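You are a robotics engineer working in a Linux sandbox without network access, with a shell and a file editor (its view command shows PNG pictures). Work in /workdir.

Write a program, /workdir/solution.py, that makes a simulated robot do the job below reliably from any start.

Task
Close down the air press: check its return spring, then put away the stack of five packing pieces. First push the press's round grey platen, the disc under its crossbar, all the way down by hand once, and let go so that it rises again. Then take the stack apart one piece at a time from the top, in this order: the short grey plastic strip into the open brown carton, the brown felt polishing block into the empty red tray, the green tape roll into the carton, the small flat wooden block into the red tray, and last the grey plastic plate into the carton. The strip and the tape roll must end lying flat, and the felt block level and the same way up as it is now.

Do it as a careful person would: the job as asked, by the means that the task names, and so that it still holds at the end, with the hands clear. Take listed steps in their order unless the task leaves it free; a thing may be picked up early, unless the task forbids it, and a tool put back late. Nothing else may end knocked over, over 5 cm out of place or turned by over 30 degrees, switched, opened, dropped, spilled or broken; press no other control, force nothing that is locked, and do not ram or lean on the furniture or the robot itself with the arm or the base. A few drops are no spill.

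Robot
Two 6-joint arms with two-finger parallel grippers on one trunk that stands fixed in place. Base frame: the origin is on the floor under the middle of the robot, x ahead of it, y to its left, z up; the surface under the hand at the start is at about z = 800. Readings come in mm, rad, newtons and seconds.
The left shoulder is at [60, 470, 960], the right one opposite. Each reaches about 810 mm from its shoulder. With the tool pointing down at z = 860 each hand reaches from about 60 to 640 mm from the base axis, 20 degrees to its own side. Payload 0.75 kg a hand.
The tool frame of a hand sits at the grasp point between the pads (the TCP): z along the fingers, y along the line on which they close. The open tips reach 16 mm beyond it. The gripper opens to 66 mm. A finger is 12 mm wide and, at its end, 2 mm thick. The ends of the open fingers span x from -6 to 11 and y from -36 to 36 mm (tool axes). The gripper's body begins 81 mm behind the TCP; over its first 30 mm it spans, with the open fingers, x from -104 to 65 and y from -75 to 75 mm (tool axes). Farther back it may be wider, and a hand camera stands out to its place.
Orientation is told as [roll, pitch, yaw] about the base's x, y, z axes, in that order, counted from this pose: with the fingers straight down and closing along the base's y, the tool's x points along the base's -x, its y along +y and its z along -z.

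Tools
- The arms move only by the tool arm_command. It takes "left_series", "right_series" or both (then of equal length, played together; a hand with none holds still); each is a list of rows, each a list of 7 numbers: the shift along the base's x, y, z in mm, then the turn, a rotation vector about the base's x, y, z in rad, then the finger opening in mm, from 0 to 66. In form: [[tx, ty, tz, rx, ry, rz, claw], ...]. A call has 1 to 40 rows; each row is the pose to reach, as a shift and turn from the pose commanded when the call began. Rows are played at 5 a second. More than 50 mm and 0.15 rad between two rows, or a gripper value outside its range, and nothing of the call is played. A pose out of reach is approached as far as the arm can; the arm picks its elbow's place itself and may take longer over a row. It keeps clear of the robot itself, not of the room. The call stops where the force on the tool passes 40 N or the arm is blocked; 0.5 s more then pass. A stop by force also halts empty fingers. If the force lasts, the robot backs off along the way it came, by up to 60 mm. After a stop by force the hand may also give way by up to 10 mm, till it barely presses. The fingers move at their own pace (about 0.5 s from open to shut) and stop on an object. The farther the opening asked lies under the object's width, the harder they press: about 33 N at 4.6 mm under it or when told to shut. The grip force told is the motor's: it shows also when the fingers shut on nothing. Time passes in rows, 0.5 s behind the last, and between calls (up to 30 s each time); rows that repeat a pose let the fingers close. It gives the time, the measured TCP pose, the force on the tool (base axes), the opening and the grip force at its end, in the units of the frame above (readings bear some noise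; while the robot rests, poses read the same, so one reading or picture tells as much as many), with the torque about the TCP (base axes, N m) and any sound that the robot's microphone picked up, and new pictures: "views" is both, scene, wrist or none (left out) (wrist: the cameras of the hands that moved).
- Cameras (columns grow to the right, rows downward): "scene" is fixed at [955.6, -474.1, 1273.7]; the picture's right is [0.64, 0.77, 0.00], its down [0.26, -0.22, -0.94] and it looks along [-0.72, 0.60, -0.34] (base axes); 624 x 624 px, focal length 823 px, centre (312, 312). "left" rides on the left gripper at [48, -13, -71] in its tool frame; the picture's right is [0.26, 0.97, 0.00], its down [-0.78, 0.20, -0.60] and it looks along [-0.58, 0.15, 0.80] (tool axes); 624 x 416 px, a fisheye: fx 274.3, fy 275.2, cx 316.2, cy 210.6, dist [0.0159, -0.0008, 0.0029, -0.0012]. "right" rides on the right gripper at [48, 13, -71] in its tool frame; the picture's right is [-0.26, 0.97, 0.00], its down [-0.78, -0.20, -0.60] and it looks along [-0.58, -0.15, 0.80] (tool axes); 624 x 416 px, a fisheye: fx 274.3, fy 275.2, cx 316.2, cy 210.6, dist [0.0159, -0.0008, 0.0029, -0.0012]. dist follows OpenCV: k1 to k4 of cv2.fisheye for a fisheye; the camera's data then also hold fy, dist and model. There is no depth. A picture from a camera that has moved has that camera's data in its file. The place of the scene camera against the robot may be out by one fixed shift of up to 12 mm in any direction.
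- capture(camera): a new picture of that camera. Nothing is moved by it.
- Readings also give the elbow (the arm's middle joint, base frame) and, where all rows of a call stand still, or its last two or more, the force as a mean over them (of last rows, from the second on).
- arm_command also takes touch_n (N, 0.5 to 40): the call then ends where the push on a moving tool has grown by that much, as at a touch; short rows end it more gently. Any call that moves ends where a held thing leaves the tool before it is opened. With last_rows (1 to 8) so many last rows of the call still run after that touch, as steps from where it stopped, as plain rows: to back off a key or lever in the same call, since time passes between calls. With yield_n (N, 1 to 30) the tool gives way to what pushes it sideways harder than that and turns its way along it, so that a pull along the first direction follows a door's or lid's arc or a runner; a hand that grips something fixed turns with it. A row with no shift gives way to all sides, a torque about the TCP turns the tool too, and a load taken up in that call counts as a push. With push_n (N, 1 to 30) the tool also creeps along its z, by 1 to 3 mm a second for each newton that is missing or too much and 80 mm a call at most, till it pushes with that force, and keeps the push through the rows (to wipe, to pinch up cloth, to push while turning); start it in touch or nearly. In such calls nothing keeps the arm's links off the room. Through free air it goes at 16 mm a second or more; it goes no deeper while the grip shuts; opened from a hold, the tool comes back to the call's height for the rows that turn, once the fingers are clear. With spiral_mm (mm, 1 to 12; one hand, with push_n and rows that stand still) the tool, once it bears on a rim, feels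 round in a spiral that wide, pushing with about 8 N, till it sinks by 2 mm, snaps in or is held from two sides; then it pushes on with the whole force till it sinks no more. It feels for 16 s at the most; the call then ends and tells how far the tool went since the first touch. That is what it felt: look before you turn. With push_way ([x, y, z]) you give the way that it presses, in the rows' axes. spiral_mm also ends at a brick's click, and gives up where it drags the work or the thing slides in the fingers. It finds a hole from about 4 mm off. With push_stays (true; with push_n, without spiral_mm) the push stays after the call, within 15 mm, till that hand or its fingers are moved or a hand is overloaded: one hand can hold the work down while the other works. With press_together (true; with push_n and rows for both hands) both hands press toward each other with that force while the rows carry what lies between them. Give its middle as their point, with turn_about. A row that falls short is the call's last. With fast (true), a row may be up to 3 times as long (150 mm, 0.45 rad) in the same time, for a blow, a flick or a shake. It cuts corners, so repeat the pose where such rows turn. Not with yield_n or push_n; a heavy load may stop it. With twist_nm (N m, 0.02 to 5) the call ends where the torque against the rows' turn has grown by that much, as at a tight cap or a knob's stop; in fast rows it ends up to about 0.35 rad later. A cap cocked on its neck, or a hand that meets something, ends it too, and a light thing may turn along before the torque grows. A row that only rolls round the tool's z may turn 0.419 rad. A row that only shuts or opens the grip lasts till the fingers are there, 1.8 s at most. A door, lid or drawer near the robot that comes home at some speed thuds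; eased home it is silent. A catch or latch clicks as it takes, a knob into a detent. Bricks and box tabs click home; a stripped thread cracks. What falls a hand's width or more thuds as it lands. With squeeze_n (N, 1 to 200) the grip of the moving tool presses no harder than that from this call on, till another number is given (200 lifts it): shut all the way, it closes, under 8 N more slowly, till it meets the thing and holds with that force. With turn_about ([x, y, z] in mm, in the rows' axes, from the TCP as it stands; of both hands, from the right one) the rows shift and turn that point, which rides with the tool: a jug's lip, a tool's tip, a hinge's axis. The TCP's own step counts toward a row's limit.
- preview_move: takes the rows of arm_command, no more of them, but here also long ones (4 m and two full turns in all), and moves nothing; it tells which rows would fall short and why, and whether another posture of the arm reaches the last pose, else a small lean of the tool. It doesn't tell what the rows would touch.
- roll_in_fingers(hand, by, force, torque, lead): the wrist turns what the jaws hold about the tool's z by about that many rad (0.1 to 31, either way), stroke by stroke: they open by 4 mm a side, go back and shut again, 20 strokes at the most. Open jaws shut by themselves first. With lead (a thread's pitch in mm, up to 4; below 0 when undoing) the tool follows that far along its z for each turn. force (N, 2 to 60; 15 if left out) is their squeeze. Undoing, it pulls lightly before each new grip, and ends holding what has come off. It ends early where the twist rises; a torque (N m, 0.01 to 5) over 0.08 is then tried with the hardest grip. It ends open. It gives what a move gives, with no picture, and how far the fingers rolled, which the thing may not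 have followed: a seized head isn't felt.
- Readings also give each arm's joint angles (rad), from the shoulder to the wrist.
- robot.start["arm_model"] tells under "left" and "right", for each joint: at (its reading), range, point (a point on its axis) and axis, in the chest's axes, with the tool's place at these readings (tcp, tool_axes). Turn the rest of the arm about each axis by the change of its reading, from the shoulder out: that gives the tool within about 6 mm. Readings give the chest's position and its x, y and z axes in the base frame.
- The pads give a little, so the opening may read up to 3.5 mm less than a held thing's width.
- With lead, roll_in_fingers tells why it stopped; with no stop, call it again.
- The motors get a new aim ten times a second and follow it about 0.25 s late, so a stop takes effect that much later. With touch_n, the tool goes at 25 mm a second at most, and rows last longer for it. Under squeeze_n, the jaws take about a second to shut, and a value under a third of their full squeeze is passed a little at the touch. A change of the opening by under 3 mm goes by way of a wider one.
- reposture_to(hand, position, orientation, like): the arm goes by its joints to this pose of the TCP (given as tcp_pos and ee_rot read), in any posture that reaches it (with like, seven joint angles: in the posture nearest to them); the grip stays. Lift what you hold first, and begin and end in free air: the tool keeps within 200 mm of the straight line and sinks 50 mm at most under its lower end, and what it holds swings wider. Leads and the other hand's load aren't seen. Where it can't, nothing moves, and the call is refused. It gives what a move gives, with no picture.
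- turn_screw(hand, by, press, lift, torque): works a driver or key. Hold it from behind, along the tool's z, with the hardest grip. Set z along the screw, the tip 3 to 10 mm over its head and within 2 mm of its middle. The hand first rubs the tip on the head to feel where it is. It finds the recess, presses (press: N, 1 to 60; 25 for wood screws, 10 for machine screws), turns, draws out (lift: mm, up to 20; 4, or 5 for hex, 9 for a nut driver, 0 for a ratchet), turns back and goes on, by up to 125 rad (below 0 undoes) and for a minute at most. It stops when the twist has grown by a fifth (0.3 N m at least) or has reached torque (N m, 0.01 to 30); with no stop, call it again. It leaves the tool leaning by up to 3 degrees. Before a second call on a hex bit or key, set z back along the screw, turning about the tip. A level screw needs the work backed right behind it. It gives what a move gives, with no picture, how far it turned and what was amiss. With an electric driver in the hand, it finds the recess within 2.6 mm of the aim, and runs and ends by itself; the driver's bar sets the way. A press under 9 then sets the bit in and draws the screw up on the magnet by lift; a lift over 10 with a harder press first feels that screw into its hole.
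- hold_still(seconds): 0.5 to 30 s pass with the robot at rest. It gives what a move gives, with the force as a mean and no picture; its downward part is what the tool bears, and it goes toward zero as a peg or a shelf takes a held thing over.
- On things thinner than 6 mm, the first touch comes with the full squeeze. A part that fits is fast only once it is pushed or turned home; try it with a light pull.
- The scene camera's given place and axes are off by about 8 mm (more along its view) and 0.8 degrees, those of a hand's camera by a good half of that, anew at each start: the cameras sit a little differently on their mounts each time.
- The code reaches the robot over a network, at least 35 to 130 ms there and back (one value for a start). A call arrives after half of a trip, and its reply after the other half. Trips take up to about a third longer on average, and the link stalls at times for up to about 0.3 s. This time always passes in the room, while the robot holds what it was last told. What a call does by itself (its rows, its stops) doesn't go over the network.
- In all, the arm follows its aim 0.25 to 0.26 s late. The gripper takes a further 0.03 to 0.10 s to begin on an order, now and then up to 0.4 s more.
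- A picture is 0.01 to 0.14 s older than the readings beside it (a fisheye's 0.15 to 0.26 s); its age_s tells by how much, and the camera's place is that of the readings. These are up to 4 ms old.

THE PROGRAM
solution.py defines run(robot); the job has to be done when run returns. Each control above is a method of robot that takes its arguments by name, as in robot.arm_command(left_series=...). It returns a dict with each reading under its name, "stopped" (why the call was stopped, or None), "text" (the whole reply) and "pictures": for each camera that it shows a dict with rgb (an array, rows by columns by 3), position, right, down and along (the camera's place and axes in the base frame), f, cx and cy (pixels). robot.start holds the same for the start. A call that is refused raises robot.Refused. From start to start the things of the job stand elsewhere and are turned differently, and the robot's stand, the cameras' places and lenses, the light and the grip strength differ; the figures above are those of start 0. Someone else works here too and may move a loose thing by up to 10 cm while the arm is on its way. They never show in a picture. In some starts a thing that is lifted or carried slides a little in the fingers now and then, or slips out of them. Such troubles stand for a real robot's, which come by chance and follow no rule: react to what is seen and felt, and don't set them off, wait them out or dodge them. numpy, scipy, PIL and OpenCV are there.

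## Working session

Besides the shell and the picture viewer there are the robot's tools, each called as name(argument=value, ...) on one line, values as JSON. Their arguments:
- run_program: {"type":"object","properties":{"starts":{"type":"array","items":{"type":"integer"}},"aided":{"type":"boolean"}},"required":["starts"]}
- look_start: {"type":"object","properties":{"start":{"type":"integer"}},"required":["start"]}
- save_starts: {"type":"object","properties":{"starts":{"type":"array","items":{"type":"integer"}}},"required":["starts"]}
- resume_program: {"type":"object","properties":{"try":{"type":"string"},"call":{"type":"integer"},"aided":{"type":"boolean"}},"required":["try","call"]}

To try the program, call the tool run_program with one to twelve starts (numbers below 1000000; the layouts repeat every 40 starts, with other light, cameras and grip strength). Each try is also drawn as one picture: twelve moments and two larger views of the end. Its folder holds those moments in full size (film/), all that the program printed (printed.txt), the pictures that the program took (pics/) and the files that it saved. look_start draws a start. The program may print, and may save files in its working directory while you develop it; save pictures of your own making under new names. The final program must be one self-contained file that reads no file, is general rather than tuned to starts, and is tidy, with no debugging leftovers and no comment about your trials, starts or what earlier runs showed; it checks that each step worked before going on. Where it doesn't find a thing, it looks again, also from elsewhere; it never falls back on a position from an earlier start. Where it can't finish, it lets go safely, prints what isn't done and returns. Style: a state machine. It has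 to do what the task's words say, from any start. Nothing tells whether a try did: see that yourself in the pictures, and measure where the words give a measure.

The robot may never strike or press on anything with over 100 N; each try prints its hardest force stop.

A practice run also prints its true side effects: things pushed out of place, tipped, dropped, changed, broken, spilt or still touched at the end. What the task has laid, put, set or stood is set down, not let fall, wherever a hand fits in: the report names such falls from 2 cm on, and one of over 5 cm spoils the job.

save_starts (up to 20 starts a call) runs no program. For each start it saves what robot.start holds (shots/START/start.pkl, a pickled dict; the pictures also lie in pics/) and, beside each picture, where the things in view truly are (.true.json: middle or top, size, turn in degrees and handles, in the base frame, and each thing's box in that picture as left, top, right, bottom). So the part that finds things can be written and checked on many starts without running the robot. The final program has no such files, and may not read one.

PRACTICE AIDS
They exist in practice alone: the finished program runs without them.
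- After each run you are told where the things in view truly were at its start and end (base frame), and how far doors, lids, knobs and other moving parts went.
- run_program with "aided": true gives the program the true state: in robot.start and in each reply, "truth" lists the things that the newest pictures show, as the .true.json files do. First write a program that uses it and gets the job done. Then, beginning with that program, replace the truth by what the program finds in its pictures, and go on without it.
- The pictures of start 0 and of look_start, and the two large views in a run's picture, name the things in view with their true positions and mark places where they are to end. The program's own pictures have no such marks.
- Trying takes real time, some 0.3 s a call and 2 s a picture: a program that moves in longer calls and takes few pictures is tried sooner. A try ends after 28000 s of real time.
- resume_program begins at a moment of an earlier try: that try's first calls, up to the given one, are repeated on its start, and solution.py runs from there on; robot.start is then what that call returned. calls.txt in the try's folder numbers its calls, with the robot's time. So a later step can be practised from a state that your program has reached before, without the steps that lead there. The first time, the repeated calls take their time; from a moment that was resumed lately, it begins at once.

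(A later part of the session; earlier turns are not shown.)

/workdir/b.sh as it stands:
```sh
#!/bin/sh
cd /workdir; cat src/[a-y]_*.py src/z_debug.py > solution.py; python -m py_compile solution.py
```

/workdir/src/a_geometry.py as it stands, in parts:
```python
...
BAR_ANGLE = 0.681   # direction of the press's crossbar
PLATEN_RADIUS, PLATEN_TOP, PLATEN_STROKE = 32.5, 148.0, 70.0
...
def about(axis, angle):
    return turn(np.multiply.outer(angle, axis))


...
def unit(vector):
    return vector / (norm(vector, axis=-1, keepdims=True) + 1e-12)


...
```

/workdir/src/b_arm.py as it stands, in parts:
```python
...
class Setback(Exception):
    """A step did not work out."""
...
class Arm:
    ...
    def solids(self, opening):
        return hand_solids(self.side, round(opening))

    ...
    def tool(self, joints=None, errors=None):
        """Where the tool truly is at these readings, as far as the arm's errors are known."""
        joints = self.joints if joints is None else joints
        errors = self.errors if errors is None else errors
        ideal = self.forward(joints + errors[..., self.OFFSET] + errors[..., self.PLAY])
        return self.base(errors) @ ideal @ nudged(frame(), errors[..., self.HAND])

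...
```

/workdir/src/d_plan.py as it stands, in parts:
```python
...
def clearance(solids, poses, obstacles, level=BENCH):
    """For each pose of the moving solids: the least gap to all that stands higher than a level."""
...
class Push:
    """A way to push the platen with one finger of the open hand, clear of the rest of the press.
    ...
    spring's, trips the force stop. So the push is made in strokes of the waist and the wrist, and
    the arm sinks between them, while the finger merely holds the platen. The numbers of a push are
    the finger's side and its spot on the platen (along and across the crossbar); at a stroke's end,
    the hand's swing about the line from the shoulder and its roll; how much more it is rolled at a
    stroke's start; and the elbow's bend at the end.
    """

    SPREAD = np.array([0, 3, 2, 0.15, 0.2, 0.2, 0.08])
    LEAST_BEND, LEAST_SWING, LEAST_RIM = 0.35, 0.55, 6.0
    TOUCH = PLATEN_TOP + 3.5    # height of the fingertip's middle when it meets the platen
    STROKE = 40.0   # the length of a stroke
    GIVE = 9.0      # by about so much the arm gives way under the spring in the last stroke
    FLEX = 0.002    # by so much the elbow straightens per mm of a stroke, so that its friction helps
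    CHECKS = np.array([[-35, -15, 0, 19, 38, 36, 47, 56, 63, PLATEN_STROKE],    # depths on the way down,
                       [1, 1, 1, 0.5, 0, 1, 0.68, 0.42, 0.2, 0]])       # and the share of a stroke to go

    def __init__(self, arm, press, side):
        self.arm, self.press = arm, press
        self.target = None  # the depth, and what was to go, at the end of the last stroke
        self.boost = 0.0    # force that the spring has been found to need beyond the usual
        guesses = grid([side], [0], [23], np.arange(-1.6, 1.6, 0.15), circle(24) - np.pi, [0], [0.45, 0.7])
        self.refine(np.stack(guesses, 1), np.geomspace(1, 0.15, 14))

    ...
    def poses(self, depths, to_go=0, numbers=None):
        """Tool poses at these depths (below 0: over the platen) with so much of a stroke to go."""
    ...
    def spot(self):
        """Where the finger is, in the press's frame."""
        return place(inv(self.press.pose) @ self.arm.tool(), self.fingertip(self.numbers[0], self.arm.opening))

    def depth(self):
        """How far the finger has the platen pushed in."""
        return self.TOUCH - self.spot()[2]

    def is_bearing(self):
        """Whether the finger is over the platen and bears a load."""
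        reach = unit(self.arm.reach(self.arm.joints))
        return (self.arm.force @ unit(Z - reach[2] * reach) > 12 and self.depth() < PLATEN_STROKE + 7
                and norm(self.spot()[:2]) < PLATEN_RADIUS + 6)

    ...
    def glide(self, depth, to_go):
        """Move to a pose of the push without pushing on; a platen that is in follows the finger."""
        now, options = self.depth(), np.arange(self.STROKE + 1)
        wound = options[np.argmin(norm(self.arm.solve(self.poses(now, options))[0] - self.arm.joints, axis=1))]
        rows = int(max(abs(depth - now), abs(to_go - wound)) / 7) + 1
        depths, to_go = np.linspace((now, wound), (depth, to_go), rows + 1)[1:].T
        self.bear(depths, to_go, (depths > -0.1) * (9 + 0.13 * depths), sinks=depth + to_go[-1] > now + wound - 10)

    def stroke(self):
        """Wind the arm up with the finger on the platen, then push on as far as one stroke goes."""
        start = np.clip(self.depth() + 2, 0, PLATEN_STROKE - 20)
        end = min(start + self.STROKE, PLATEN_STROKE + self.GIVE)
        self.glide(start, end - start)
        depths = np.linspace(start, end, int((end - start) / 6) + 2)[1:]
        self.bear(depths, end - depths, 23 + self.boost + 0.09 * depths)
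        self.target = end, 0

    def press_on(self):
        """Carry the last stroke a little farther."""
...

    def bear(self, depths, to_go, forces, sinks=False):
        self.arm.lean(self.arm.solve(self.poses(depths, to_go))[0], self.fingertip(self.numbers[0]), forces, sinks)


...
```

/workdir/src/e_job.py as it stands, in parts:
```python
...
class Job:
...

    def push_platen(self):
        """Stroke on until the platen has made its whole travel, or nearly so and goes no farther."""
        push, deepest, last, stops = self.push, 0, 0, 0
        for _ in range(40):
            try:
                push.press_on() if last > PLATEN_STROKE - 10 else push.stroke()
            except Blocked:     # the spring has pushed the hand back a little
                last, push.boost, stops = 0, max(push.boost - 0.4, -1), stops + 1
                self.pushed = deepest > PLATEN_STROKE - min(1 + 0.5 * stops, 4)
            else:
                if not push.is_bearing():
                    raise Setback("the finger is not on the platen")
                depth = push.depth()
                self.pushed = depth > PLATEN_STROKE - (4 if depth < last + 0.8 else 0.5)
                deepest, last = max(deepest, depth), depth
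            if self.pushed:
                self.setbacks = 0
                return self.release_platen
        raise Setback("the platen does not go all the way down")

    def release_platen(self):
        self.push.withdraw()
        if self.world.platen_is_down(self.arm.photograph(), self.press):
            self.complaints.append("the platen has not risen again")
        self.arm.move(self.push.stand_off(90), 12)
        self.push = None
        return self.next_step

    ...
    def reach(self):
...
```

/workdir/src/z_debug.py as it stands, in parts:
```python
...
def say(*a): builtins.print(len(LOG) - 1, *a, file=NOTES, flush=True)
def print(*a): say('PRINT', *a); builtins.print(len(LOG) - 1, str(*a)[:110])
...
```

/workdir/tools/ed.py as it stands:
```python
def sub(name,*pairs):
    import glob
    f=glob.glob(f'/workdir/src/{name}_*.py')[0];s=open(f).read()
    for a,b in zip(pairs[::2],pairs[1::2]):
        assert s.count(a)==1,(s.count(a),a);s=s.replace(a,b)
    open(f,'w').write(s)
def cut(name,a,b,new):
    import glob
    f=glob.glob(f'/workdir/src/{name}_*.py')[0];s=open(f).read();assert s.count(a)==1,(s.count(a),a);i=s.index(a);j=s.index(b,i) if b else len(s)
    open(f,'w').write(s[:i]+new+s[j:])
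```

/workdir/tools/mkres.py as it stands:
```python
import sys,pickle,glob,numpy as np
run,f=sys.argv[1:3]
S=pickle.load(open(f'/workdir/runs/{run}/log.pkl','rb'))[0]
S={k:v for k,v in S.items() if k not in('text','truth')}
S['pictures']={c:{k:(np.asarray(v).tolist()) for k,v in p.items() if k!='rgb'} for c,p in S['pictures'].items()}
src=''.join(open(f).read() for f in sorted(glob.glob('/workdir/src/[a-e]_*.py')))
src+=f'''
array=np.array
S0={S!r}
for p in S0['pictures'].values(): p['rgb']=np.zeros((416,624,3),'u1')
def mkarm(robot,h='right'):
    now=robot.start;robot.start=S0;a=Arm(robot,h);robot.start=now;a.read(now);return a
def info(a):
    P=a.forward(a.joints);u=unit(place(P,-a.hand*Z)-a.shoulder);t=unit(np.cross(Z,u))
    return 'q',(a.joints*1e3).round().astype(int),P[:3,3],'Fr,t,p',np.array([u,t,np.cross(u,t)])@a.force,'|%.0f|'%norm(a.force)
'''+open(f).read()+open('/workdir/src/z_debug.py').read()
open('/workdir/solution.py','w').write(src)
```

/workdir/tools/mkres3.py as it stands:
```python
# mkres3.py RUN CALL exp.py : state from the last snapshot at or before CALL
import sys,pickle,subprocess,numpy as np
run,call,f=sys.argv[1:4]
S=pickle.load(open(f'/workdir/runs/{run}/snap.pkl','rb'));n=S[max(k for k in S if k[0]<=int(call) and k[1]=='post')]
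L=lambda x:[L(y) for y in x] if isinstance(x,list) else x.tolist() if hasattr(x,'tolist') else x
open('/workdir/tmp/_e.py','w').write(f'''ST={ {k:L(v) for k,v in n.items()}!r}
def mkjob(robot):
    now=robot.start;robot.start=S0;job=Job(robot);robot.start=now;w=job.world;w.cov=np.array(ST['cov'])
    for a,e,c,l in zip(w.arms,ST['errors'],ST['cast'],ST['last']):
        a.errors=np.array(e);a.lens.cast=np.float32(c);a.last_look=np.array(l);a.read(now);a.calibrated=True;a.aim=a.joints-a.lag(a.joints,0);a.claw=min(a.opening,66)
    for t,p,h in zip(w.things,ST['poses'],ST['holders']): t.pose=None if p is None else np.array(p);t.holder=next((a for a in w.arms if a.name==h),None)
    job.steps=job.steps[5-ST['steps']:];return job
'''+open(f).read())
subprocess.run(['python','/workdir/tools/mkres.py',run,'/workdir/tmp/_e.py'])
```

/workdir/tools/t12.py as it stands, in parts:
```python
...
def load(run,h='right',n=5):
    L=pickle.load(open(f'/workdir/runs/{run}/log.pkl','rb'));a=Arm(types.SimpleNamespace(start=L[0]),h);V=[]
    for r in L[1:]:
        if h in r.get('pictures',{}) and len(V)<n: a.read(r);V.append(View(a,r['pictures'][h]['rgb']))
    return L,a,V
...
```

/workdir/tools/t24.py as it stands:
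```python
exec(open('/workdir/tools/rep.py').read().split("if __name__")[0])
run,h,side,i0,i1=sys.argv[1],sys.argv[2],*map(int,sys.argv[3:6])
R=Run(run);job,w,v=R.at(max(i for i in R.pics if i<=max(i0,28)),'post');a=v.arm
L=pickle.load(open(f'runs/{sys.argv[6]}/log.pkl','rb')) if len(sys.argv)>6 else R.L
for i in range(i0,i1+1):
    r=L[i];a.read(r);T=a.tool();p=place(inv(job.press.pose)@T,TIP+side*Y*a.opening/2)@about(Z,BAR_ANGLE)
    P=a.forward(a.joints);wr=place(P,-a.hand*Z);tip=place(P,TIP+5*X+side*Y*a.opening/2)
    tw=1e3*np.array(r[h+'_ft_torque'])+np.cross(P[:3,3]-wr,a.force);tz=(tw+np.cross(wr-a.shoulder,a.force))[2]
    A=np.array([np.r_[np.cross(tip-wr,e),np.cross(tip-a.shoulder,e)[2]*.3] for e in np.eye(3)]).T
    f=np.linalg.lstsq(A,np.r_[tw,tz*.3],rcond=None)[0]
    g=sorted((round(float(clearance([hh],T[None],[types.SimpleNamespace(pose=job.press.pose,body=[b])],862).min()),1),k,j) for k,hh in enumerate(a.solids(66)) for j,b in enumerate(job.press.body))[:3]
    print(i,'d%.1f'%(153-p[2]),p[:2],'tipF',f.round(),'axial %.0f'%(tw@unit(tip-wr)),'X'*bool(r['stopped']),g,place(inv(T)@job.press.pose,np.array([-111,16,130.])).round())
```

```bash
cd /workdir && cat > tmp/e.py <<'E'
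from ed import *
sub('d','0.35, 0.55, 6.0','0.35, 0.4, 4.0','''        self.target = None  # the depth, and what was to go, at the end of the last stroke
''','')
cut('d','    def stroke(self):','    def bear(self','''    def stroke(self):
        """Wind the arm up with the finger on the platen, then push on as far as one stroke goes."""
        start = np.clip(self.depth() + 2, 0, PLATEN_STROKE - 26)
        end = min(start + self.STROKE, PLATEN_STROKE + self.GIVE)
        self.glide(start, end - start)
        depths = np.linspace(start, end, 12)[1:]
        self.bear(depths, end - depths, 24 + self.boost + 0.09 * depths)
        self.boost = np.clip(self.boost + 0.3 * (min(end - 2, PLATEN_STROKE + 2) - self.depth()), -1, 4)

''')
sub('d','GIVE = 9.0 ','GIVE = 8.0 ')
cut('e','    def push_platen(self):','    def release_platen(self):','''    def push_platen(self):
        """Stroke on till the platen has made its travel, or stroke after stroke takes it no farther."""
        push, deepest, leeway = self.push, 0, 0
        for _ in range(30):
            try:
                push.stroke()
            except Blocked:     # the spring has pushed the hand back a little
                push.boost, leeway = max(push.boost - 0.3, -1.5), leeway + 0.1
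            else:
                if not push.is_bearing():
                    raise Setback("the finger is not on the platen")
                deepest, leeway = max(deepest, push.depth()), leeway + 0.5 * (push.depth() > PLATEN_STROKE - 5)
            if deepest > PLATEN_STROKE - min(leeway, 3.5):
                self.pushed, self.setbacks = True, 0
                return self.release_platen
        raise Setback("the platen does not go all the way down")

''')
E
PYTHONPATH=tools python tmp/e.py
cat > tmp/exp16.py <<'E'
def run(robot):
    job=mkjob(robot);a=job.arm=job.arms[0];p=Push(a,job.press,-1);say('R',p.merit,p.numbers*[1,1,1,57,57,57,100])
    def do(f,*x,**k):
        try: f(*x,**k);return True
        except Setback as e: return False
    def short(ok):
        u=unit(a.reach(a.joints));t=unit(np.cross(Z,u));o=p.spot()@about(Z,BAR_ANGLE)
        g=['%.0f'%clearance(a.solids(66)[2:],a.tool()[None],[type('T',(),dict(pose=job.press.pose,body=[job.press.body[j]]))],862)[0] for j in (0,5)]
        return 'd%.1f@%.0f F%.0f,%.0f g%s'%(p.depth(),o[1],u@a.force,np.cross(u,t)@a.force,','.join(g))+'T'*('thud' in LOG[-1]['text']) if ok else 'X%s/%d'%((LOG[-1]['stopped'] or '')[15:17].strip(),len(LOG[-1]['args']['right_series']))
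    base=np.array([-1,3,28,-.47,.35,.35,.35])
    for rep in range(2):
      for name,n in (('plan',p.numbers.copy()),('base',base),('sw.36',base+[0,0,0,.11,0,0,0]),('sw.36r10',base+[0,2,0,.11,-.15,.1,0]),('sw.25',base+[0,0,0,.22,0,0,0])):
        out=[];p.numbers=n;p.boost=0
        for i in range(4):
            if do(a.move,p.poses([-9],40)[0],8,within=2.5): break
        good=0
        for k in range(7):
            ok=do(p.stroke);out.append(short(ok));good+=ok and p.depth()>60
            if good==2 or p.depth()>77 or norm(p.spot()[:2])>38: break
        n0=len(LOG);ok=do(p.withdraw)
        say('R',name,' | '.join(out),'W',len(LOG)-n0,ok)
        if not ok: return
E
./b.sh; python tools/mkres3.py 041_start43 28 tmp/exp16.py
```

```text
(no output)
```

resume_program(try="041_start43", call=28)

```text
start 43: the program ran to its end; ended at 179 s after 26 calls; force stops 12, the hardest at 48 N; side effects: none; picture: runs/044_start43/film.png
truly, at the start (base frame, mm): press platen middle [701.0, -93.0, 946.0], slid to -0.0 (shut 0.0, open 70.0); short grey plastic strip middle [410.0, -80.0, 882.0], turned -90.0 degrees; coaster carton middle [466.0, 76.0, 822.0], turned -171.0 degrees; felt polishing block middle [410.0, -80.0, 858.0], turned -90.0 degrees; red parts tray middle [349.0, -269.0, 816.0], turned 163.0 degrees; insulating tape middle [410.0, -80.0, 832.0], turned -90.0 degrees; wooden packing piece middle [410.0, -80.0, 819.0], turned -90.0 degrees; grey plastic plate middle [410.0, -80.0, 807.0], turned -90.0 degrees; clamp pad middle [577.0, -184.0, 830.0], slid to -0.0 (shut 0.0, open 30.0); pine blank middle [622.0, 197.0, 834.0], turned -88.0 degrees
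truly, at the end (base frame, mm): press platen middle [701.0, -93.0, 946.0], slid to -0.0 (shut 0.0, open 70.0); short grey plastic strip middle [410.0, -80.0, 882.0], turned -90.0 degrees; coaster carton middle [466.0, 76.0, 822.0], turned -171.0 degrees; felt polishing block middle [410.0, -80.0, 858.0], turned -90.0 degrees; red parts tray middle [349.0, -269.0, 816.0], turned 163.0 degrees; insulating tape middle [410.0, -80.0, 832.0], turned -90.0 degrees; wooden packing piece middle [410.0, -80.0, 819.0], turned -90.0 degrees; grey plastic plate middle [410.0, -80.0, 807.0], turned -90.0 degrees; clamp pad middle [577.0, -184.0, 830.0], slid to -0.0 (shut 0.0, open 30.0); grooved pine coaster middle [719.0, -214.0, 864.0], turned -90.0 degrees; pine blank middle [622.0, 197.0, 834.0], turned -88.0 degrees; pine blank middle [621.0, 197.0, 822.0], turned -88.0 degrees; blue glue dauber middle [740.0, 195.0, 826.0], turned -80.0 degrees; transfer pusher middle [731.0, -319.0, 873.0], slid to -0.0 (shut 0.0, open 122.0); thin grey plastic shim middle [948.0, -25.0, 857.0], turned -90.0 degrees; black suction head middle [703.0, -345.0, 885.0], turned -90.0 degrees
truly, parts that move: press platen slides from 0 (shut) to 70 (open) mm: -0 at the start, -0 to 54.2 on the way, -0 at the end; clamp pad slides from 0 (shut) to 30 (open) mm: -0 at the start, -0 to -0 on the way, -0 at the end; fittings drawer slides from 0 (shut) to 340 (open) mm: 0 at the start, 0 to 0 on the way, 0 at the end; transfer pusher slides from 0 (shut) to 122 (open) mm: -0 at the start, -0 to -0 on the way, -0 at the end
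```

```bash
cd /workdir && grep ' R ' runs/044_start43/notes.txt | cut -c1-200
```

```text
0 R -1.5632524554528933 [ -1.    1.1  27.9 -27.9  22.4  23.9  35.6]
26 R plan d36.9@30 F-10,24 g7,8 | X3/7 | X3/12 | d54.3@31 F-19,27 g4,8 | X6/12 | X9/12 | X5/12 W 8 False
```

```bash
cd /workdir && sed 's/STOP stopped in row/X/; s/(right hand): F at//; s/SOUND heard://; s/ at /@/' runs/044_start43/notes.txt | tail -n +2 | tr -s ' \n' ' ;' | cut -c1-900; echo; sed -i 's/153-p\[2\]/151.5-p[2]/' tools/t24.py; python tools/t24.py 041_start43 right -1 13 26 044_start43 | cut -c1-130
```

```text
6 d-2.3@-0,31 F26,12;7 d36.9@-3,30 F-10,24;8 X 3 40 N 7;9 d25.9@-2,33 F6,23;10 X 3 40 N 12;11 d19.3@0,33 F21,18;12 d54.3@-3,31 F-19,27;13 d45.5@0,30 F22,22;14 X 6 43 N 12;15 d42.7@1,31 F17,17;16 X 9 48 N 12;17 d45.8@-0,36 F3,20;18 X 5 40 N 12;19 d37.9@-1,29 F-6,-6;20 X 11 40 N 13;21 X 7 40 N 11;22 X 9 40 N 13;23 X 9 40 N 13;24 X 8 40 N 13;25 X 10 40 N 13;26 X 9 40 N 13;26 R plan d36.9@30 F-10,24 g7,8 | X3/7 | X3/12 | d54.3@31 F-19,27 g4,8 | X6/12 | X9/12 | X5/12 W 8 False;26 wall robot 83 all 262 cpu 5;

13 d45.5 [ 0.5 30.5] tipF [ 8. 11. 19.] axial 94  [(-0.9, 4, 5), (3.7, 4, 6), (6.1, 2, 5)] [ 24. -26. -77.]
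14 d48.0 [ 1.  31.6] tipF [-9. -5.  6.] axial -133 X [(3.6, 4, 5), (7.7, 4, 6), (8.5, 9, 5)] [ 29. -20. -76.]
15 d42.7 [ 1.1 31.1] tipF [13. 10. 18.] axial 183  [(0.9, 4, 5), (5.5, 4, 6), (7.2, 2, 5)] [ 26. -25. -76.]
16 d52.1 [-1.3 34.2] tipF [-8. -3.  6.] axial -107 X [(3.4, 4, 5), (7.3, 4, 6), (10.8, 6, 5)] [ 29. -18. -73.]
17 d45.8 [-0.3 35.5] tipF [ 3.  2. 15.] axial -40  [(-1.6, 4, 5), (3.6, 2, 5), (3.7, 4, 6)] [ 24. -29. -74.]
18 d50.4 [-0.5 36.1] tipF [10. 12.  1.] axial 170 X [(-1.1, 4, 5), (3.4, 4, 6), (5.4, 2, 5)] [ 24. -27. -75.]
19 d37.9 [-1.  29.4] tipF [-1. -2. -6.] axial -141  [(3.4, 4, 5), (7.5, 2, 5), (8.1, 4, 6)] [ 29. -27. -74.]
20 d24.3 [ 0.9 35.8] tipF [11. 11.  0.] axial 221 X [(8.9, 0, 5), (12.1, 0, 6), (13.5, 4, 5)] [ 39. -29. -67.]
21 d37.8 [-2.6 29.9] tipF [10. 10. -0.] axial 201 X [(3.6, 4, 5), (7.6, 2, 5), (8.4, 4, 6)] [ 29. -27. -72.]
22 d37.6 [-3.9 30.1] tipF [ 8. 10.  0.] axial 177 X [(3.4, 4, 5), (8.2, 4, 6), (8.3, 2, 5)] [ 29. -26. -71.]
23 d38.2 [-3.7 28.7] tipF [ 6.  8. -0.] axial 158 X [(2.7, 4, 5), (7.4, 4, 6), (7.9, 2, 5)] [ 28. -25. -72.]
24 d38.9 [-3.3 28.6] tipF [ 9. 10.  0.] axial 204 X [(2.2, 4, 5), (7.0, 4, 6), (7.5, 2, 5)] [ 28. -25. -73.]
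25 d36.4 [-3.4 29.9] tipF [8. 9. 0.] axial 213 X [(4.2, 4, 5), (8.6, 2, 5), (9.0, 4, 6)] [ 30. -26. -71.]
26 d38.1 [-3.9 29.9] tipF [ 9.  8. -0.] axial 224 X [(2.8, 4, 5), (7.5, 4, 6), (7.6, 2, 5)] [ 28. -26. -71.]
```

```bash
cd /workdir && python - <<'E'
import pickle
L=pickle.load(open('runs/044_start43/log.pkl','rb'))
for i in (8,14,20): print(L[i]['text'][:900].replace('\n',' | '));print()
print(L[8].keys())
E
```

```text
time: 142.7 | left_tcp_pos: [254.7, 452.4, 1105.0] | left_ee_rot: [0.012, -0.045, 0.007] | left_ft_force: [0.7, -1.3, -0.1] | left_ft_torque: [0.12, -0.02, 0.06] | left_grip_width: 66.0 | left_finger_force: 0.0 | left_joint angles: [0.106, -0.555, 0.0, 1.93, -0.017, 1.723, 0.11] | left_elbow: [-46.9, 482.0, 1246.0] | right_tcp_pos: [658.4, -42.8, 932.3] | right_ee_rot: [-0.14, -0.887, 0.506] | right_ft_force: [18.7, 17.9, 7.8] | right_ft_torque: [-0.57, 0.07, -0.34] | right_grip_width: 66.0 | right_finger_force: 0.2 | right_joint angles: [0.696, 1.03, 0.0, 0.562, -0.431, 0.738, 0.452] | right_elbow: [281.0, -285.2, 1064.1] | right joints allow a turn about the tool's z of: [2.618, -3.491] | chest position: [-0.1, -0.1, 960.0] | chest axes: [[1.0, 0.0, 0.0003], [0.0, 1.0, 0.0], [-0.0003, 0.0, 1.0]] | stops so far: 1, the hardest at 40 N | stopped in row 3 (right hand): the force on the tool passed its limit at 40 N (the readings 

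time: 153.9 | left_tcp_pos: [254.7, 452.5, 1105.2] | left_ee_rot: [0.01, -0.045, 0.007] | left_ft_force: [0.2, -0.3, 0.0] | left_ft_torque: [0.05, -0.05, 0.04] | left_grip_width: 66.0 | left_finger_force: 0.2 | left_joint angles: [0.106, -0.555, 0.0, 1.93, -0.016, 1.723, 0.11] | left_elbow: [-46.8, 481.0, 1246.0] | right_tcp_pos: [660.9, -39.4, 907.7] | right_ee_rot: [-0.379, -0.953, 0.637] | right_ft_force: [-8.3, -4.6, 5.1] | right_ft_torque: [-0.36, -0.19, -0.35] | right_grip_width: 66.0 | right_finger_force: 0.0 | right_joint angles: [0.744, 1.084, 0.0, 0.595, -0.773, 0.696, 0.71] | right_elbow: [276.0, -272.1, 1048.0] | right joints allow a turn about the tool's z of: [2.269, -3.665] | chest position: [-0.4, 0.0, 960.0] | chest axes: [[1.0, -0.0001, 0.0004], [0.0001, 1.0, 0.0001], [-0.0004, -0.0001, 1.0]] | stops so far: 3, the hardest at 43 N | stopped in row 6 (right hand): the force on the tool passed its limit at 43 N (

time: 165.3 | left_tcp_pos: [254.6, 452.6, 1105.2] | left_ee_rot: [0.01, -0.047, 0.009] | left_ft_force: [1.1, -0.6, 0.1] | left_ft_torque: [0.06, 0.01, 0.01] | left_grip_width: 66.0 | left_finger_force: 0.1 | left_joint angles: [0.105, -0.555, 0.0, 1.93, -0.016, 1.723, 0.11] | left_elbow: [-46.8, 481.0, 1246.0] | right_tcp_pos: [660.2, -34.4, 929.1] | right_ee_rot: [-0.433, -1.092, 0.583] | right_ft_force: [13.7, 14.7, 0.1] | right_ft_torque: [0.02, 0.11, -0.08] | right_grip_width: 66.0 | right_finger_force: 0.1 | right_joint angles: [0.782, 1.089, 0.0, 0.595, -1.038, 0.723, 1.016] | right_elbow: [268.1, -263.0, 1046.0] | right joints allow a turn about the tool's z of: [1.92, -4.014] | chest position: [0.3, -0.1, 959.9] | chest axes: [[1.0, 0.0, 0.0], [0.0, 1.0, 0.0], [0.0, 0.0, 1.0]] | stops so far: 6, the hardest at 48 N | stopped in row 11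 (right hand): the force on the tool passed its limit at 40 N (the readings are from a

dict_keys(['stopped', 'text', 'time', 'left_tcp_pos', 'left_ee_rot', 'left_ft_force', 'left_ft_torque', 'left_grip_width', 'left_finger_force', 'left_joint angles', 'left_elbow', 'right_tcp_pos', 'right_ee_rot', 'right_ft_force', 'right_ft_torque', 'right_grip_width', 'right_finger_force', 'right_joint angles', 'right_elbow', "right joints allow a turn about the tool's z of", 'chest position', 'chest axes', 'stops so far', 'stopped in row 3 (right hand)', 'pictures', 'call', 'args'])
```

```bash
cd /workdir && ./b.sh && wc -l src/*.py && cat src/d_plan.py
```

```text
  270 src/a_geometry.py
  202 src/b_arm.py
  459 src/c_vision.py
  314 src/d_plan.py
  296 src/e_job.py
   57 src/z_debug.py
 1598 total


# ------------------------------------------------------------------ planning

DOWN = np.diag([-1.0, 1.0, -1.0])   # the tool pointing down, its camera looking ahead
ROOMY = 30.0                        # gaps wider than this are all alike
SAFE = 14.0                         # the gap to keep on the way


def pointing(yaw, tilt, bearing):
    """Tool rotation: turned by yaw about the vertical, then its tips swung out toward a bearing."""
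    return about(Z, bearing) @ about(Y, -tilt) @ about(Z, yaw - bearing) @ DOWN


def least(*values):
    """A smooth minimum, so that the second worst of several margins counts as well."""
    return -1.5 * np.logaddexp.reduce(-np.array(np.broadcast_arrays(*values)) / 1.5)


def clearance(solids, poses, obstacles, level=BENCH):
    """For each pose of the moving solids: the least gap to all that stands higher than a level."""
    shape, poses = poses.shape[:-2], poses.reshape(-1, 4, 4)
    corners = place(poses, np.vstack([solid.corners for solid in solids]))
    low, high = corners.min((0, 1)) - ROOMY, corners.max((0, 1)) + ROOMY
    height = corners[..., 2].min(1) - level
    gap, edges = np.where(height < -1, height, ROOMY), [np.zeros((1, 3))]
    for thing in obstacles:
        for solid in thing.body:
            extent = place(thing.pose, solid.corners)
            if (extent.max(0) > low).all() and (extent.min(0) < high).all() and extent[:, 2].max() > level + 2:
                gap = np.minimum(gap, solid.distance(place(inv(thing.pose), corners)).min(1))
                points = place(thing.pose, solid.points)
                edges.append(points[((points > low) & (points < high)).all(1)])
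    for part in np.array_split(np.arange(len(poses)), len(poses) // 100 + 1):
        points = place(inv(poses[part]), np.vstack(edges))
        gap[part] = np.min([gap[part]] + [solid.distance(points).min(1) for solid in solids], axis=0)
    return gap.reshape(shape)


def plan_route(arm, goal, solids, obstacles):
    """Joint path to a pose: up, across at the lowest height that clears the obstacles, and down."""
    ends = np.array([arm.tool(), goal])
    at_ends = np.minimum(SAFE, clearance(solids, ends, obstacles) - 1)
    routes = []
    for height in ends[:, 2, 3].max() + np.arange(0, 300, 15):
        raised = arm.tool(arm.solve(shifted(ends, np.outer(height - ends[:, 2, 3], Z)), reserve=30)[0])
        rises, sinks = height - ends[:, 2, 3] > 3
        legs = [(raised[0], at_ends[0])] * int(rises) + [(raised[1] if sinks else goal, SAFE)]
        path, shortfall = arm.joints[None], 0
        for pose, wanted in legs + [(goal, at_ends[1])] * int(sinks):
            leg = arm.path_to(pose, 22, path[-1])
            path = np.vstack([path, leg])
            shortfall += max(wanted - clearance(solids, arm.tool(leg), obstacles).min(), 0)
        routes.append((shortfall + 0.02 * height, path[1:]))
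        if not shortfall:
            break
    return min(routes, key=lambda route: route[0])[1]


class Push:
    """A way to push the platen with one finger of the open hand, clear of the rest of the press.

    This near to full reach, the friction of a sinking arm reads as a force that, on top of the
    spring's, trips the force stop. So the push is made in strokes of the waist and the wrist, and
    the arm sinks between them, while the finger merely holds the platen. The numbers of a push are
    the finger's side and its spot on the platen (along and across the crossbar); at a stroke's end,
    the hand's swing about the line from the shoulder and its roll; how much more it is rolled at a
    stroke's start; and the elbow's bend at the end.
    """

    SPREAD = np.array([0, 3, 2, 0.15, 0.2, 0.2, 0.08])
    LEAST_BEND, LEAST_SWING, LEAST_RIM = 0.35, 0.4, 4.0
    TOUCH = PLATEN_TOP + 3.5    # height of the fingertip's middle when it meets the platen
    STROKE = 40.0   # the length of a stroke
    GIVE = 8.0      # by about so much the arm gives way under the spring in the last stroke
    FLEX = 0.002    # by so much the elbow straightens per mm of a stroke, so that its friction helps
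    CHECKS = np.array([[-35, -15, 0, 19, 38, 36, 47, 56, 63, PLATEN_STROKE],    # depths on the way down,
                       [1, 1, 1, 0.5, 0, 1, 0.68, 0.42, 0.2, 0]])       # and the share of a stroke to go

    def __init__(self, arm, press, side):
        self.arm, self.press = arm, press
        self.boost = 0.0    # force that the spring has been found to need beyond the usual
        guesses = grid([side], [0], [23], np.arange(-1.6, 1.6, 0.15), circle(24) - np.pi, [0], [0.45, 0.7])
        self.refine(np.stack(guesses, 1), np.geomspace(1, 0.15, 14))

    def refine(self, guesses, scales):
        def mutate(numbers, scale):
            return numbers + scale * self.SPREAD * RANDOM.normal(size=numbers.shape)

        self.numbers = evolve(guesses, lambda numbers, _: self.rate(numbers), mutate, scales, 12, 12)
        self.merit = self.rate(self.numbers[None])[0]

    def update(self):
        """Adapt the push to what has been seen."""
        self.refine(self.numbers[None], np.geomspace(0.4, 0.1, 12))

    def stand_off(self, distance):
        return self.poses([-35], self.STROKE)[0] @ frame(-distance * Z)

    def poses(self, depths, to_go=0, numbers=None):
        """Tool poses at these depths (below 0: over the platen) with so much of a stroke to go."""
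        numbers = self.numbers if numbers is None else numbers
        side, along, across, swing, roll, more_roll, bend = numbers.T[..., None]
        arm, (depths, to_go) = self.arm, np.broadcast_arrays(depths, to_go)
        lever = place(nudged(frame(), arm.errors[Arm.HAND]), self.fingertip(side)) + arm.hand * Z
        lever = lever @ turn(arm.errors[Arm.HAND][3:])

        def triangle(depth, bend):
            """Shoulder, wrist and fingertip; the wrist's height is middle + radius * cos(swing)."""
            spot = np.broadcast_arrays(along, across - 0.3 * depth.clip(max=0), self.TOUCH - depth)
            spot = place(self.press.pose, np.stack(spot, -1) @ about(Z, BAR_ANGLE).T)
            x, y, z = np.moveaxis(spot - place(arm.base(arm.errors), arm.shoulder), -1, 0)
            span, length = np.sqrt(x * x + y * y + z * z), norm(lever, axis=-1)
            stretch, slope = abs(arm.upper + arm.fore * np.exp(1j * bend)), np.arccos(z / span)
            kink = np.arccos(np.clip((span ** 2 + length ** 2 - stretch ** 2) / (2 * span * length), -1, 0.999))
            return (frame(spot, about(Z, np.arctan2(y, x)) @ about(Y, slope)), kink,
                    z - length * np.cos(slope) * np.cos(kink), length * np.sin(slope) * np.sin(kink))

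        *_, middle, radius = triangle(depths + to_go, bend)
        wrist = middle + radius * np.cos(swing) - arm.fore * self.FLEX * to_go
        tip, kink, middle, radius = triangle(depths, bend + self.FLEX * to_go)
        swing = np.sign(swing) * np.arccos(np.clip((wrist - middle) / radius, -1, 1))
        rotation = about(Z, swing) @ about(Y, kink) @ about(Z, roll + more_roll * to_go / self.STROKE)
        return tip @ frame(0 * Z, rotation @ turn(np.cross(unit(lever), Z))) @ frame(-self.fingertip(side))

    @staticmethod
    def fingertip(side, opening=WIDE_OPEN):
        return TIP + np.multiply.outer(side, Y * opening / 2)

    def rate(self, numbers):
        poses = self.poses(self.CHECKS[0], self.CHECKS[1] * self.STROKE, numbers)
        hand = self.arm.solids(WIDE_OPEN)
        fingers, body = (clearance(part, poses, [self.press], BENCH + 62).min(1) for part in (hand[:2], hand[2:]))
        rim = PLATEN_RADIUS - norm(numbers[:, 1:3] - (2, 0), axis=1)
        spare, slack = self.arm.solve(poses)[1].min(1), numbers[:, 6] - self.LEAST_BEND
        shortfall = np.minimum([spare, rim - self.LEAST_RIM, 100 * slack, 30 * (abs(numbers[:, 3]) - self.LEAST_SWING)], 0).sum(0)
        sweep = norm(twist_between(poses[:, 2], poses[:, -1])[:, 3:], axis=1)
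        return least(1.6 * fingers, body, 1.2 * rim, 3 + 20 * slack) + 2 * shortfall - 3 * sweep

    def spot(self):
        """Where the finger is, in the press's frame."""
        return place(inv(self.press.pose) @ self.arm.tool(), self.fingertip(self.numbers[0], self.arm.opening))

    def depth(self):
        """How far the finger has the platen pushed in."""
        return self.TOUCH - self.spot()[2]

    def is_bearing(self):
        """Whether the finger is over the platen and bears a load."""
        reach = unit(self.arm.reach(self.arm.joints))
        return (self.arm.force @ unit(Z - reach[2] * reach) > 12 and self.depth() < PLATEN_STROKE + 7
                and norm(self.spot()[:2]) < PLATEN_RADIUS + 6)

    def withdraw(self):
        """Let the platen up gently and lift the finger off it."""
        for _ in range(8):
            if self.depth() < -20:
                return
            with suppress(Blocked):
                self.glide(self.depth() - self.STROKE if self.depth() > 45 else -35, self.STROKE)
        raise Blocked("the finger does not come off the platen")

    def glide(self, depth, to_go):
        """Move to a pose of the push without pushing on; a platen that is in follows the finger."""
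        now, options = self.depth(), np.arange(self.STROKE + 1)
        wound = options[np.argmin(norm(self.arm.solve(self.poses(now, options))[0] - self.arm.joints, axis=1))]
        rows = int(max(abs(depth - now), abs(to_go - wound)) / 7) + 1
        depths, to_go = np.linspace((now, wound), (depth, to_go), rows + 1)[1:].T
        self.bear(depths, to_go, (depths > -0.1) * (9 + 0.13 * depths), sinks=depth + to_go[-1] > now + wound - 10)

    def stroke(self):
        """Wind the arm up with the finger on the platen, then push on as far as one stroke goes."""
        start = np.clip(self.depth() + 2, 0, PLATEN_STROKE - 26)
        end = min(start + self.STROKE, PLATEN_STROKE + self.GIVE)
        self.glide(start, end - start)
        depths = np.linspace(start, end, 12)[1:]
        self.bear(depths, end - depths, 24 + self.boost + 0.09 * depths)
        self.boost = np.clip(self.boost + 0.3 * (min(end - 2, PLATEN_STROKE + 2) - self.depth()), -1, 4)

    def bear(self, depths, to_go, forces, sinks=False):
        self.arm.lean(self.arm.solve(self.poses(depths, to_go))[0], self.fingertip(self.numbers[0]), forces, sinks)


def grasps(piece, width):
    """Tool poses, in the piece's frame, that take it from above where it has this width."""
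    poses = [np.zeros((0, 4, 4))]
    pitch = np.linspace(-0.9, 0.9, 13)
    for axis, middle, span in piece.grips:
        down = -piece.pose[2, :3]
        if span == width and abs(axis @ down) < 0.7:
            down = unit(down - axis * (axis @ down))
            thickness = np.ptp(piece.corners @ down)
            depth = np.minimum(thickness / 2 - min(0.2 * thickness, 4) - 5 * abs(np.sin(pitch)), 8)
            poses.append(frame(middle, np.c_[np.cross(axis, down), axis, down] @ about(Y, pitch))
                         @ frame(np.outer(depth / np.cos(pitch), Z) - TIP))
    return np.concatenate(poses)


class Transfer:
    """A way for one arm to take a piece and to lay it in a container, right way up.

    Its numbers are the index of the grasp, and the piece's x, y and yaw in the container.
    """

    SPREAD = np.array([0.7, 8, 8, 0.3])
    APPROACH_GAP, RELEASE_GAP = 16.0, 9.0     # by so much the fingers are wider than the piece

    def __init__(self, world, arm, width, piece, container, follower):
        self.world, self.arm, self.width = world, arm, width
        self.piece, self.container, self.follower = piece, container, follower
        self.opening = min(width + self.APPROACH_GAP, WIDE_OPEN)
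        self.grasps, self.merit, self.origin = grasps(piece, width), -np.inf, piece.pose
        self.grasps = self.grasps[self.strain(piece.pose @ self.grasps) < 10] if len(self.grasps) else []
        if len(self.grasps):
            poses = piece.pose @ self.grasps
            gaps = clearance(arm.solids(self.opening), poses, self.obstacles(), piece.bottom())
            self.costs = self.strain(poses) + np.maximum(5 - gaps, 0) + 2 * np.arccos(-poses[:, 2, 2].clip(-1, 1))
            self.choose_spot()

    def obstacles(self):
        return [thing for thing in self.world.standing() if thing is not self.piece]

    def contents(self):
        return [thing for thing in self.world.contents(self.container) if thing is not self.piece]

    def strain(self, poses):
        """What it costs to work at, and over, poses that are near the limits of the arm."""
        spare = np.minimum(*self.arm.solve(np.array([poses, shifted(poses, 55 * Z)]))[1])
        return 0.1 * np.maximum(40 - spare, 0) + np.maximum(12 - spare, 0)

    def choose_spot(self):
        """Search the whole container: its floor or, failing that, the top of what it holds."""
        for self.on_top in (False, True):
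            limits = np.r_[len(self.grasps) / 2, self.container.size[:2] / 2 - 30, np.pi]
            guesses = RANDOM.uniform(-limits, limits, (1500, 4)) + (limits[0] - 0.5, 0, 0, 0)
            self.refine(guesses, np.geomspace(1, 0.1, 9), 30)
            if self.gaps(self.numbers[None])[0].min() > 1 or not (self.contents() and self.piece.may_lean):
                break

    def update(self):
        """Adapt the spot to how the piece really sits in the hand, and to what has been seen."""
        self.grasps, self.costs = inv(self.piece.pose)[None], np.zeros(1)
        merit = self.merit
        self.refine(self.numbers[None], np.geomspace(0.4, 0.05, 6), 8)
        if self.merit < min(merit - 1, 1):
            self.choose_spot()

    def refine(self, guesses, scales, keep):
        def mutate(numbers, scale):
            return numbers + scale * self.SPREAD * RANDOM.normal(size=numbers.shape)

        self.numbers = evolve(guesses, lambda numbers, _: self.rate(numbers), mutate, scales, keep, 7)
        self.merit = self.rate(self.numbers[None])[0]

    def level(self):
        """The height at which the piece comes to rest."""
        return max([self.container.bottom() + 3] + [thing.top() for thing in self.contents() if self.on_top])

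    def chosen(self, numbers):
        return np.rint(numbers[..., 0]).astype(int).clip(0, len(self.grasps) - 1)

    def spots(self, numbers):
        middles = place(self.container.pose, numbers[..., 1:] * (1, 1, 0))
        middles[..., 2] = self.level() + self.piece.size[2] / 2
        return frame(middles, about(Z, numbers[..., 3] + heading(self.container.pose)))

    def wall_gap(self, spots):
        corners = place(inv(self.container.pose) @ spots, self.piece.corners)
        return (self.container.size / 2 - WALL - abs(corners))[..., :2].min((1, 2))

    def gaps(self, numbers):
        """The gaps around the piece and around the hand that lets go of it."""
        spots = self.spots(numbers)
        hand = self.arm.solids(min(self.width + self.RELEASE_GAP, WIDE_OPEN))
        return (np.minimum(self.wall_gap(spots), clearance(self.piece.body, spots, self.contents(), self.level())),
                clearance(hand, spots @ self.grasps[self.chosen(numbers)], self.obstacles(), self.level()))

    def rate(self, numbers):
        spots, chosen, contents = self.spots(numbers), self.chosen(numbers), self.contents()
        margin = ROOMY
        if self.on_top and contents:    # near the middle of what is to carry it
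            middle = np.average([thing.pose[:2, 3] for thing in contents], 0, [thing.size.prod() for thing in contents])
            margin = 12 - 0.5 * norm(spots[:, :2, 3] - middle, axis=1)
        elif self.follower and not contents:    # leave a corner free for the piece that follows
            radius, *corner = grid(np.arange(25, 50, 1.5), (-1, 1), (-1, 1), [0])
            centres = np.stack(corner, 1) * (self.container.size / 2 - 2.5 - radius[:, None])
            centres = place(inv(spots) @ self.container.pose, centres) * (1, 1, 0)
            margin = np.minimum(self.piece.body[0].distance(centres), radius).max(1)
            margin -= norm(self.follower.corners[:, :2], axis=1).max()
        return least(*self.gaps(numbers), margin, 10) - self.costs[chosen] - self.strain(spots @ self.grasps[chosen])

    def grasp_pose(self):
        return self.piece.pose @ self.grasps[self.chosen(self.numbers)]

    def release_pose(self):
        return self.spots(self.numbers) @ self.grasps[self.chosen(self.numbers)]

    def rim_pose(self):
        """Over the spot, with the piece's underside just below the container's rim."""
        return shifted(self.release_pose(), max(self.container.top() - 6 - self.level(), 7) * Z)

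    def entry_pose(self):
        """As far beside the rim pose as gives the most room for passing the rim."""
        shifts = np.stack(grid(*[np.linspace(-10, 10, 9)] * 2, [0]), 1)
        poses = shifted(self.rim_pose(), shifts)
        gaps = least(clearance(self.arm.solids(self.width), poses, self.obstacles()),
                     self.wall_gap(poses @ self.piece.pose), SAFE)
        return poses[np.argmax(gaps - 0.2 * norm(shifts, axis=1))]

    def hover_pose(self):
        return shifted(self.entry_pose(), (SAFE + 9) * Z)

    def is_gripped(self):
        return -5 < self.arm.opening - self.width < 7
```

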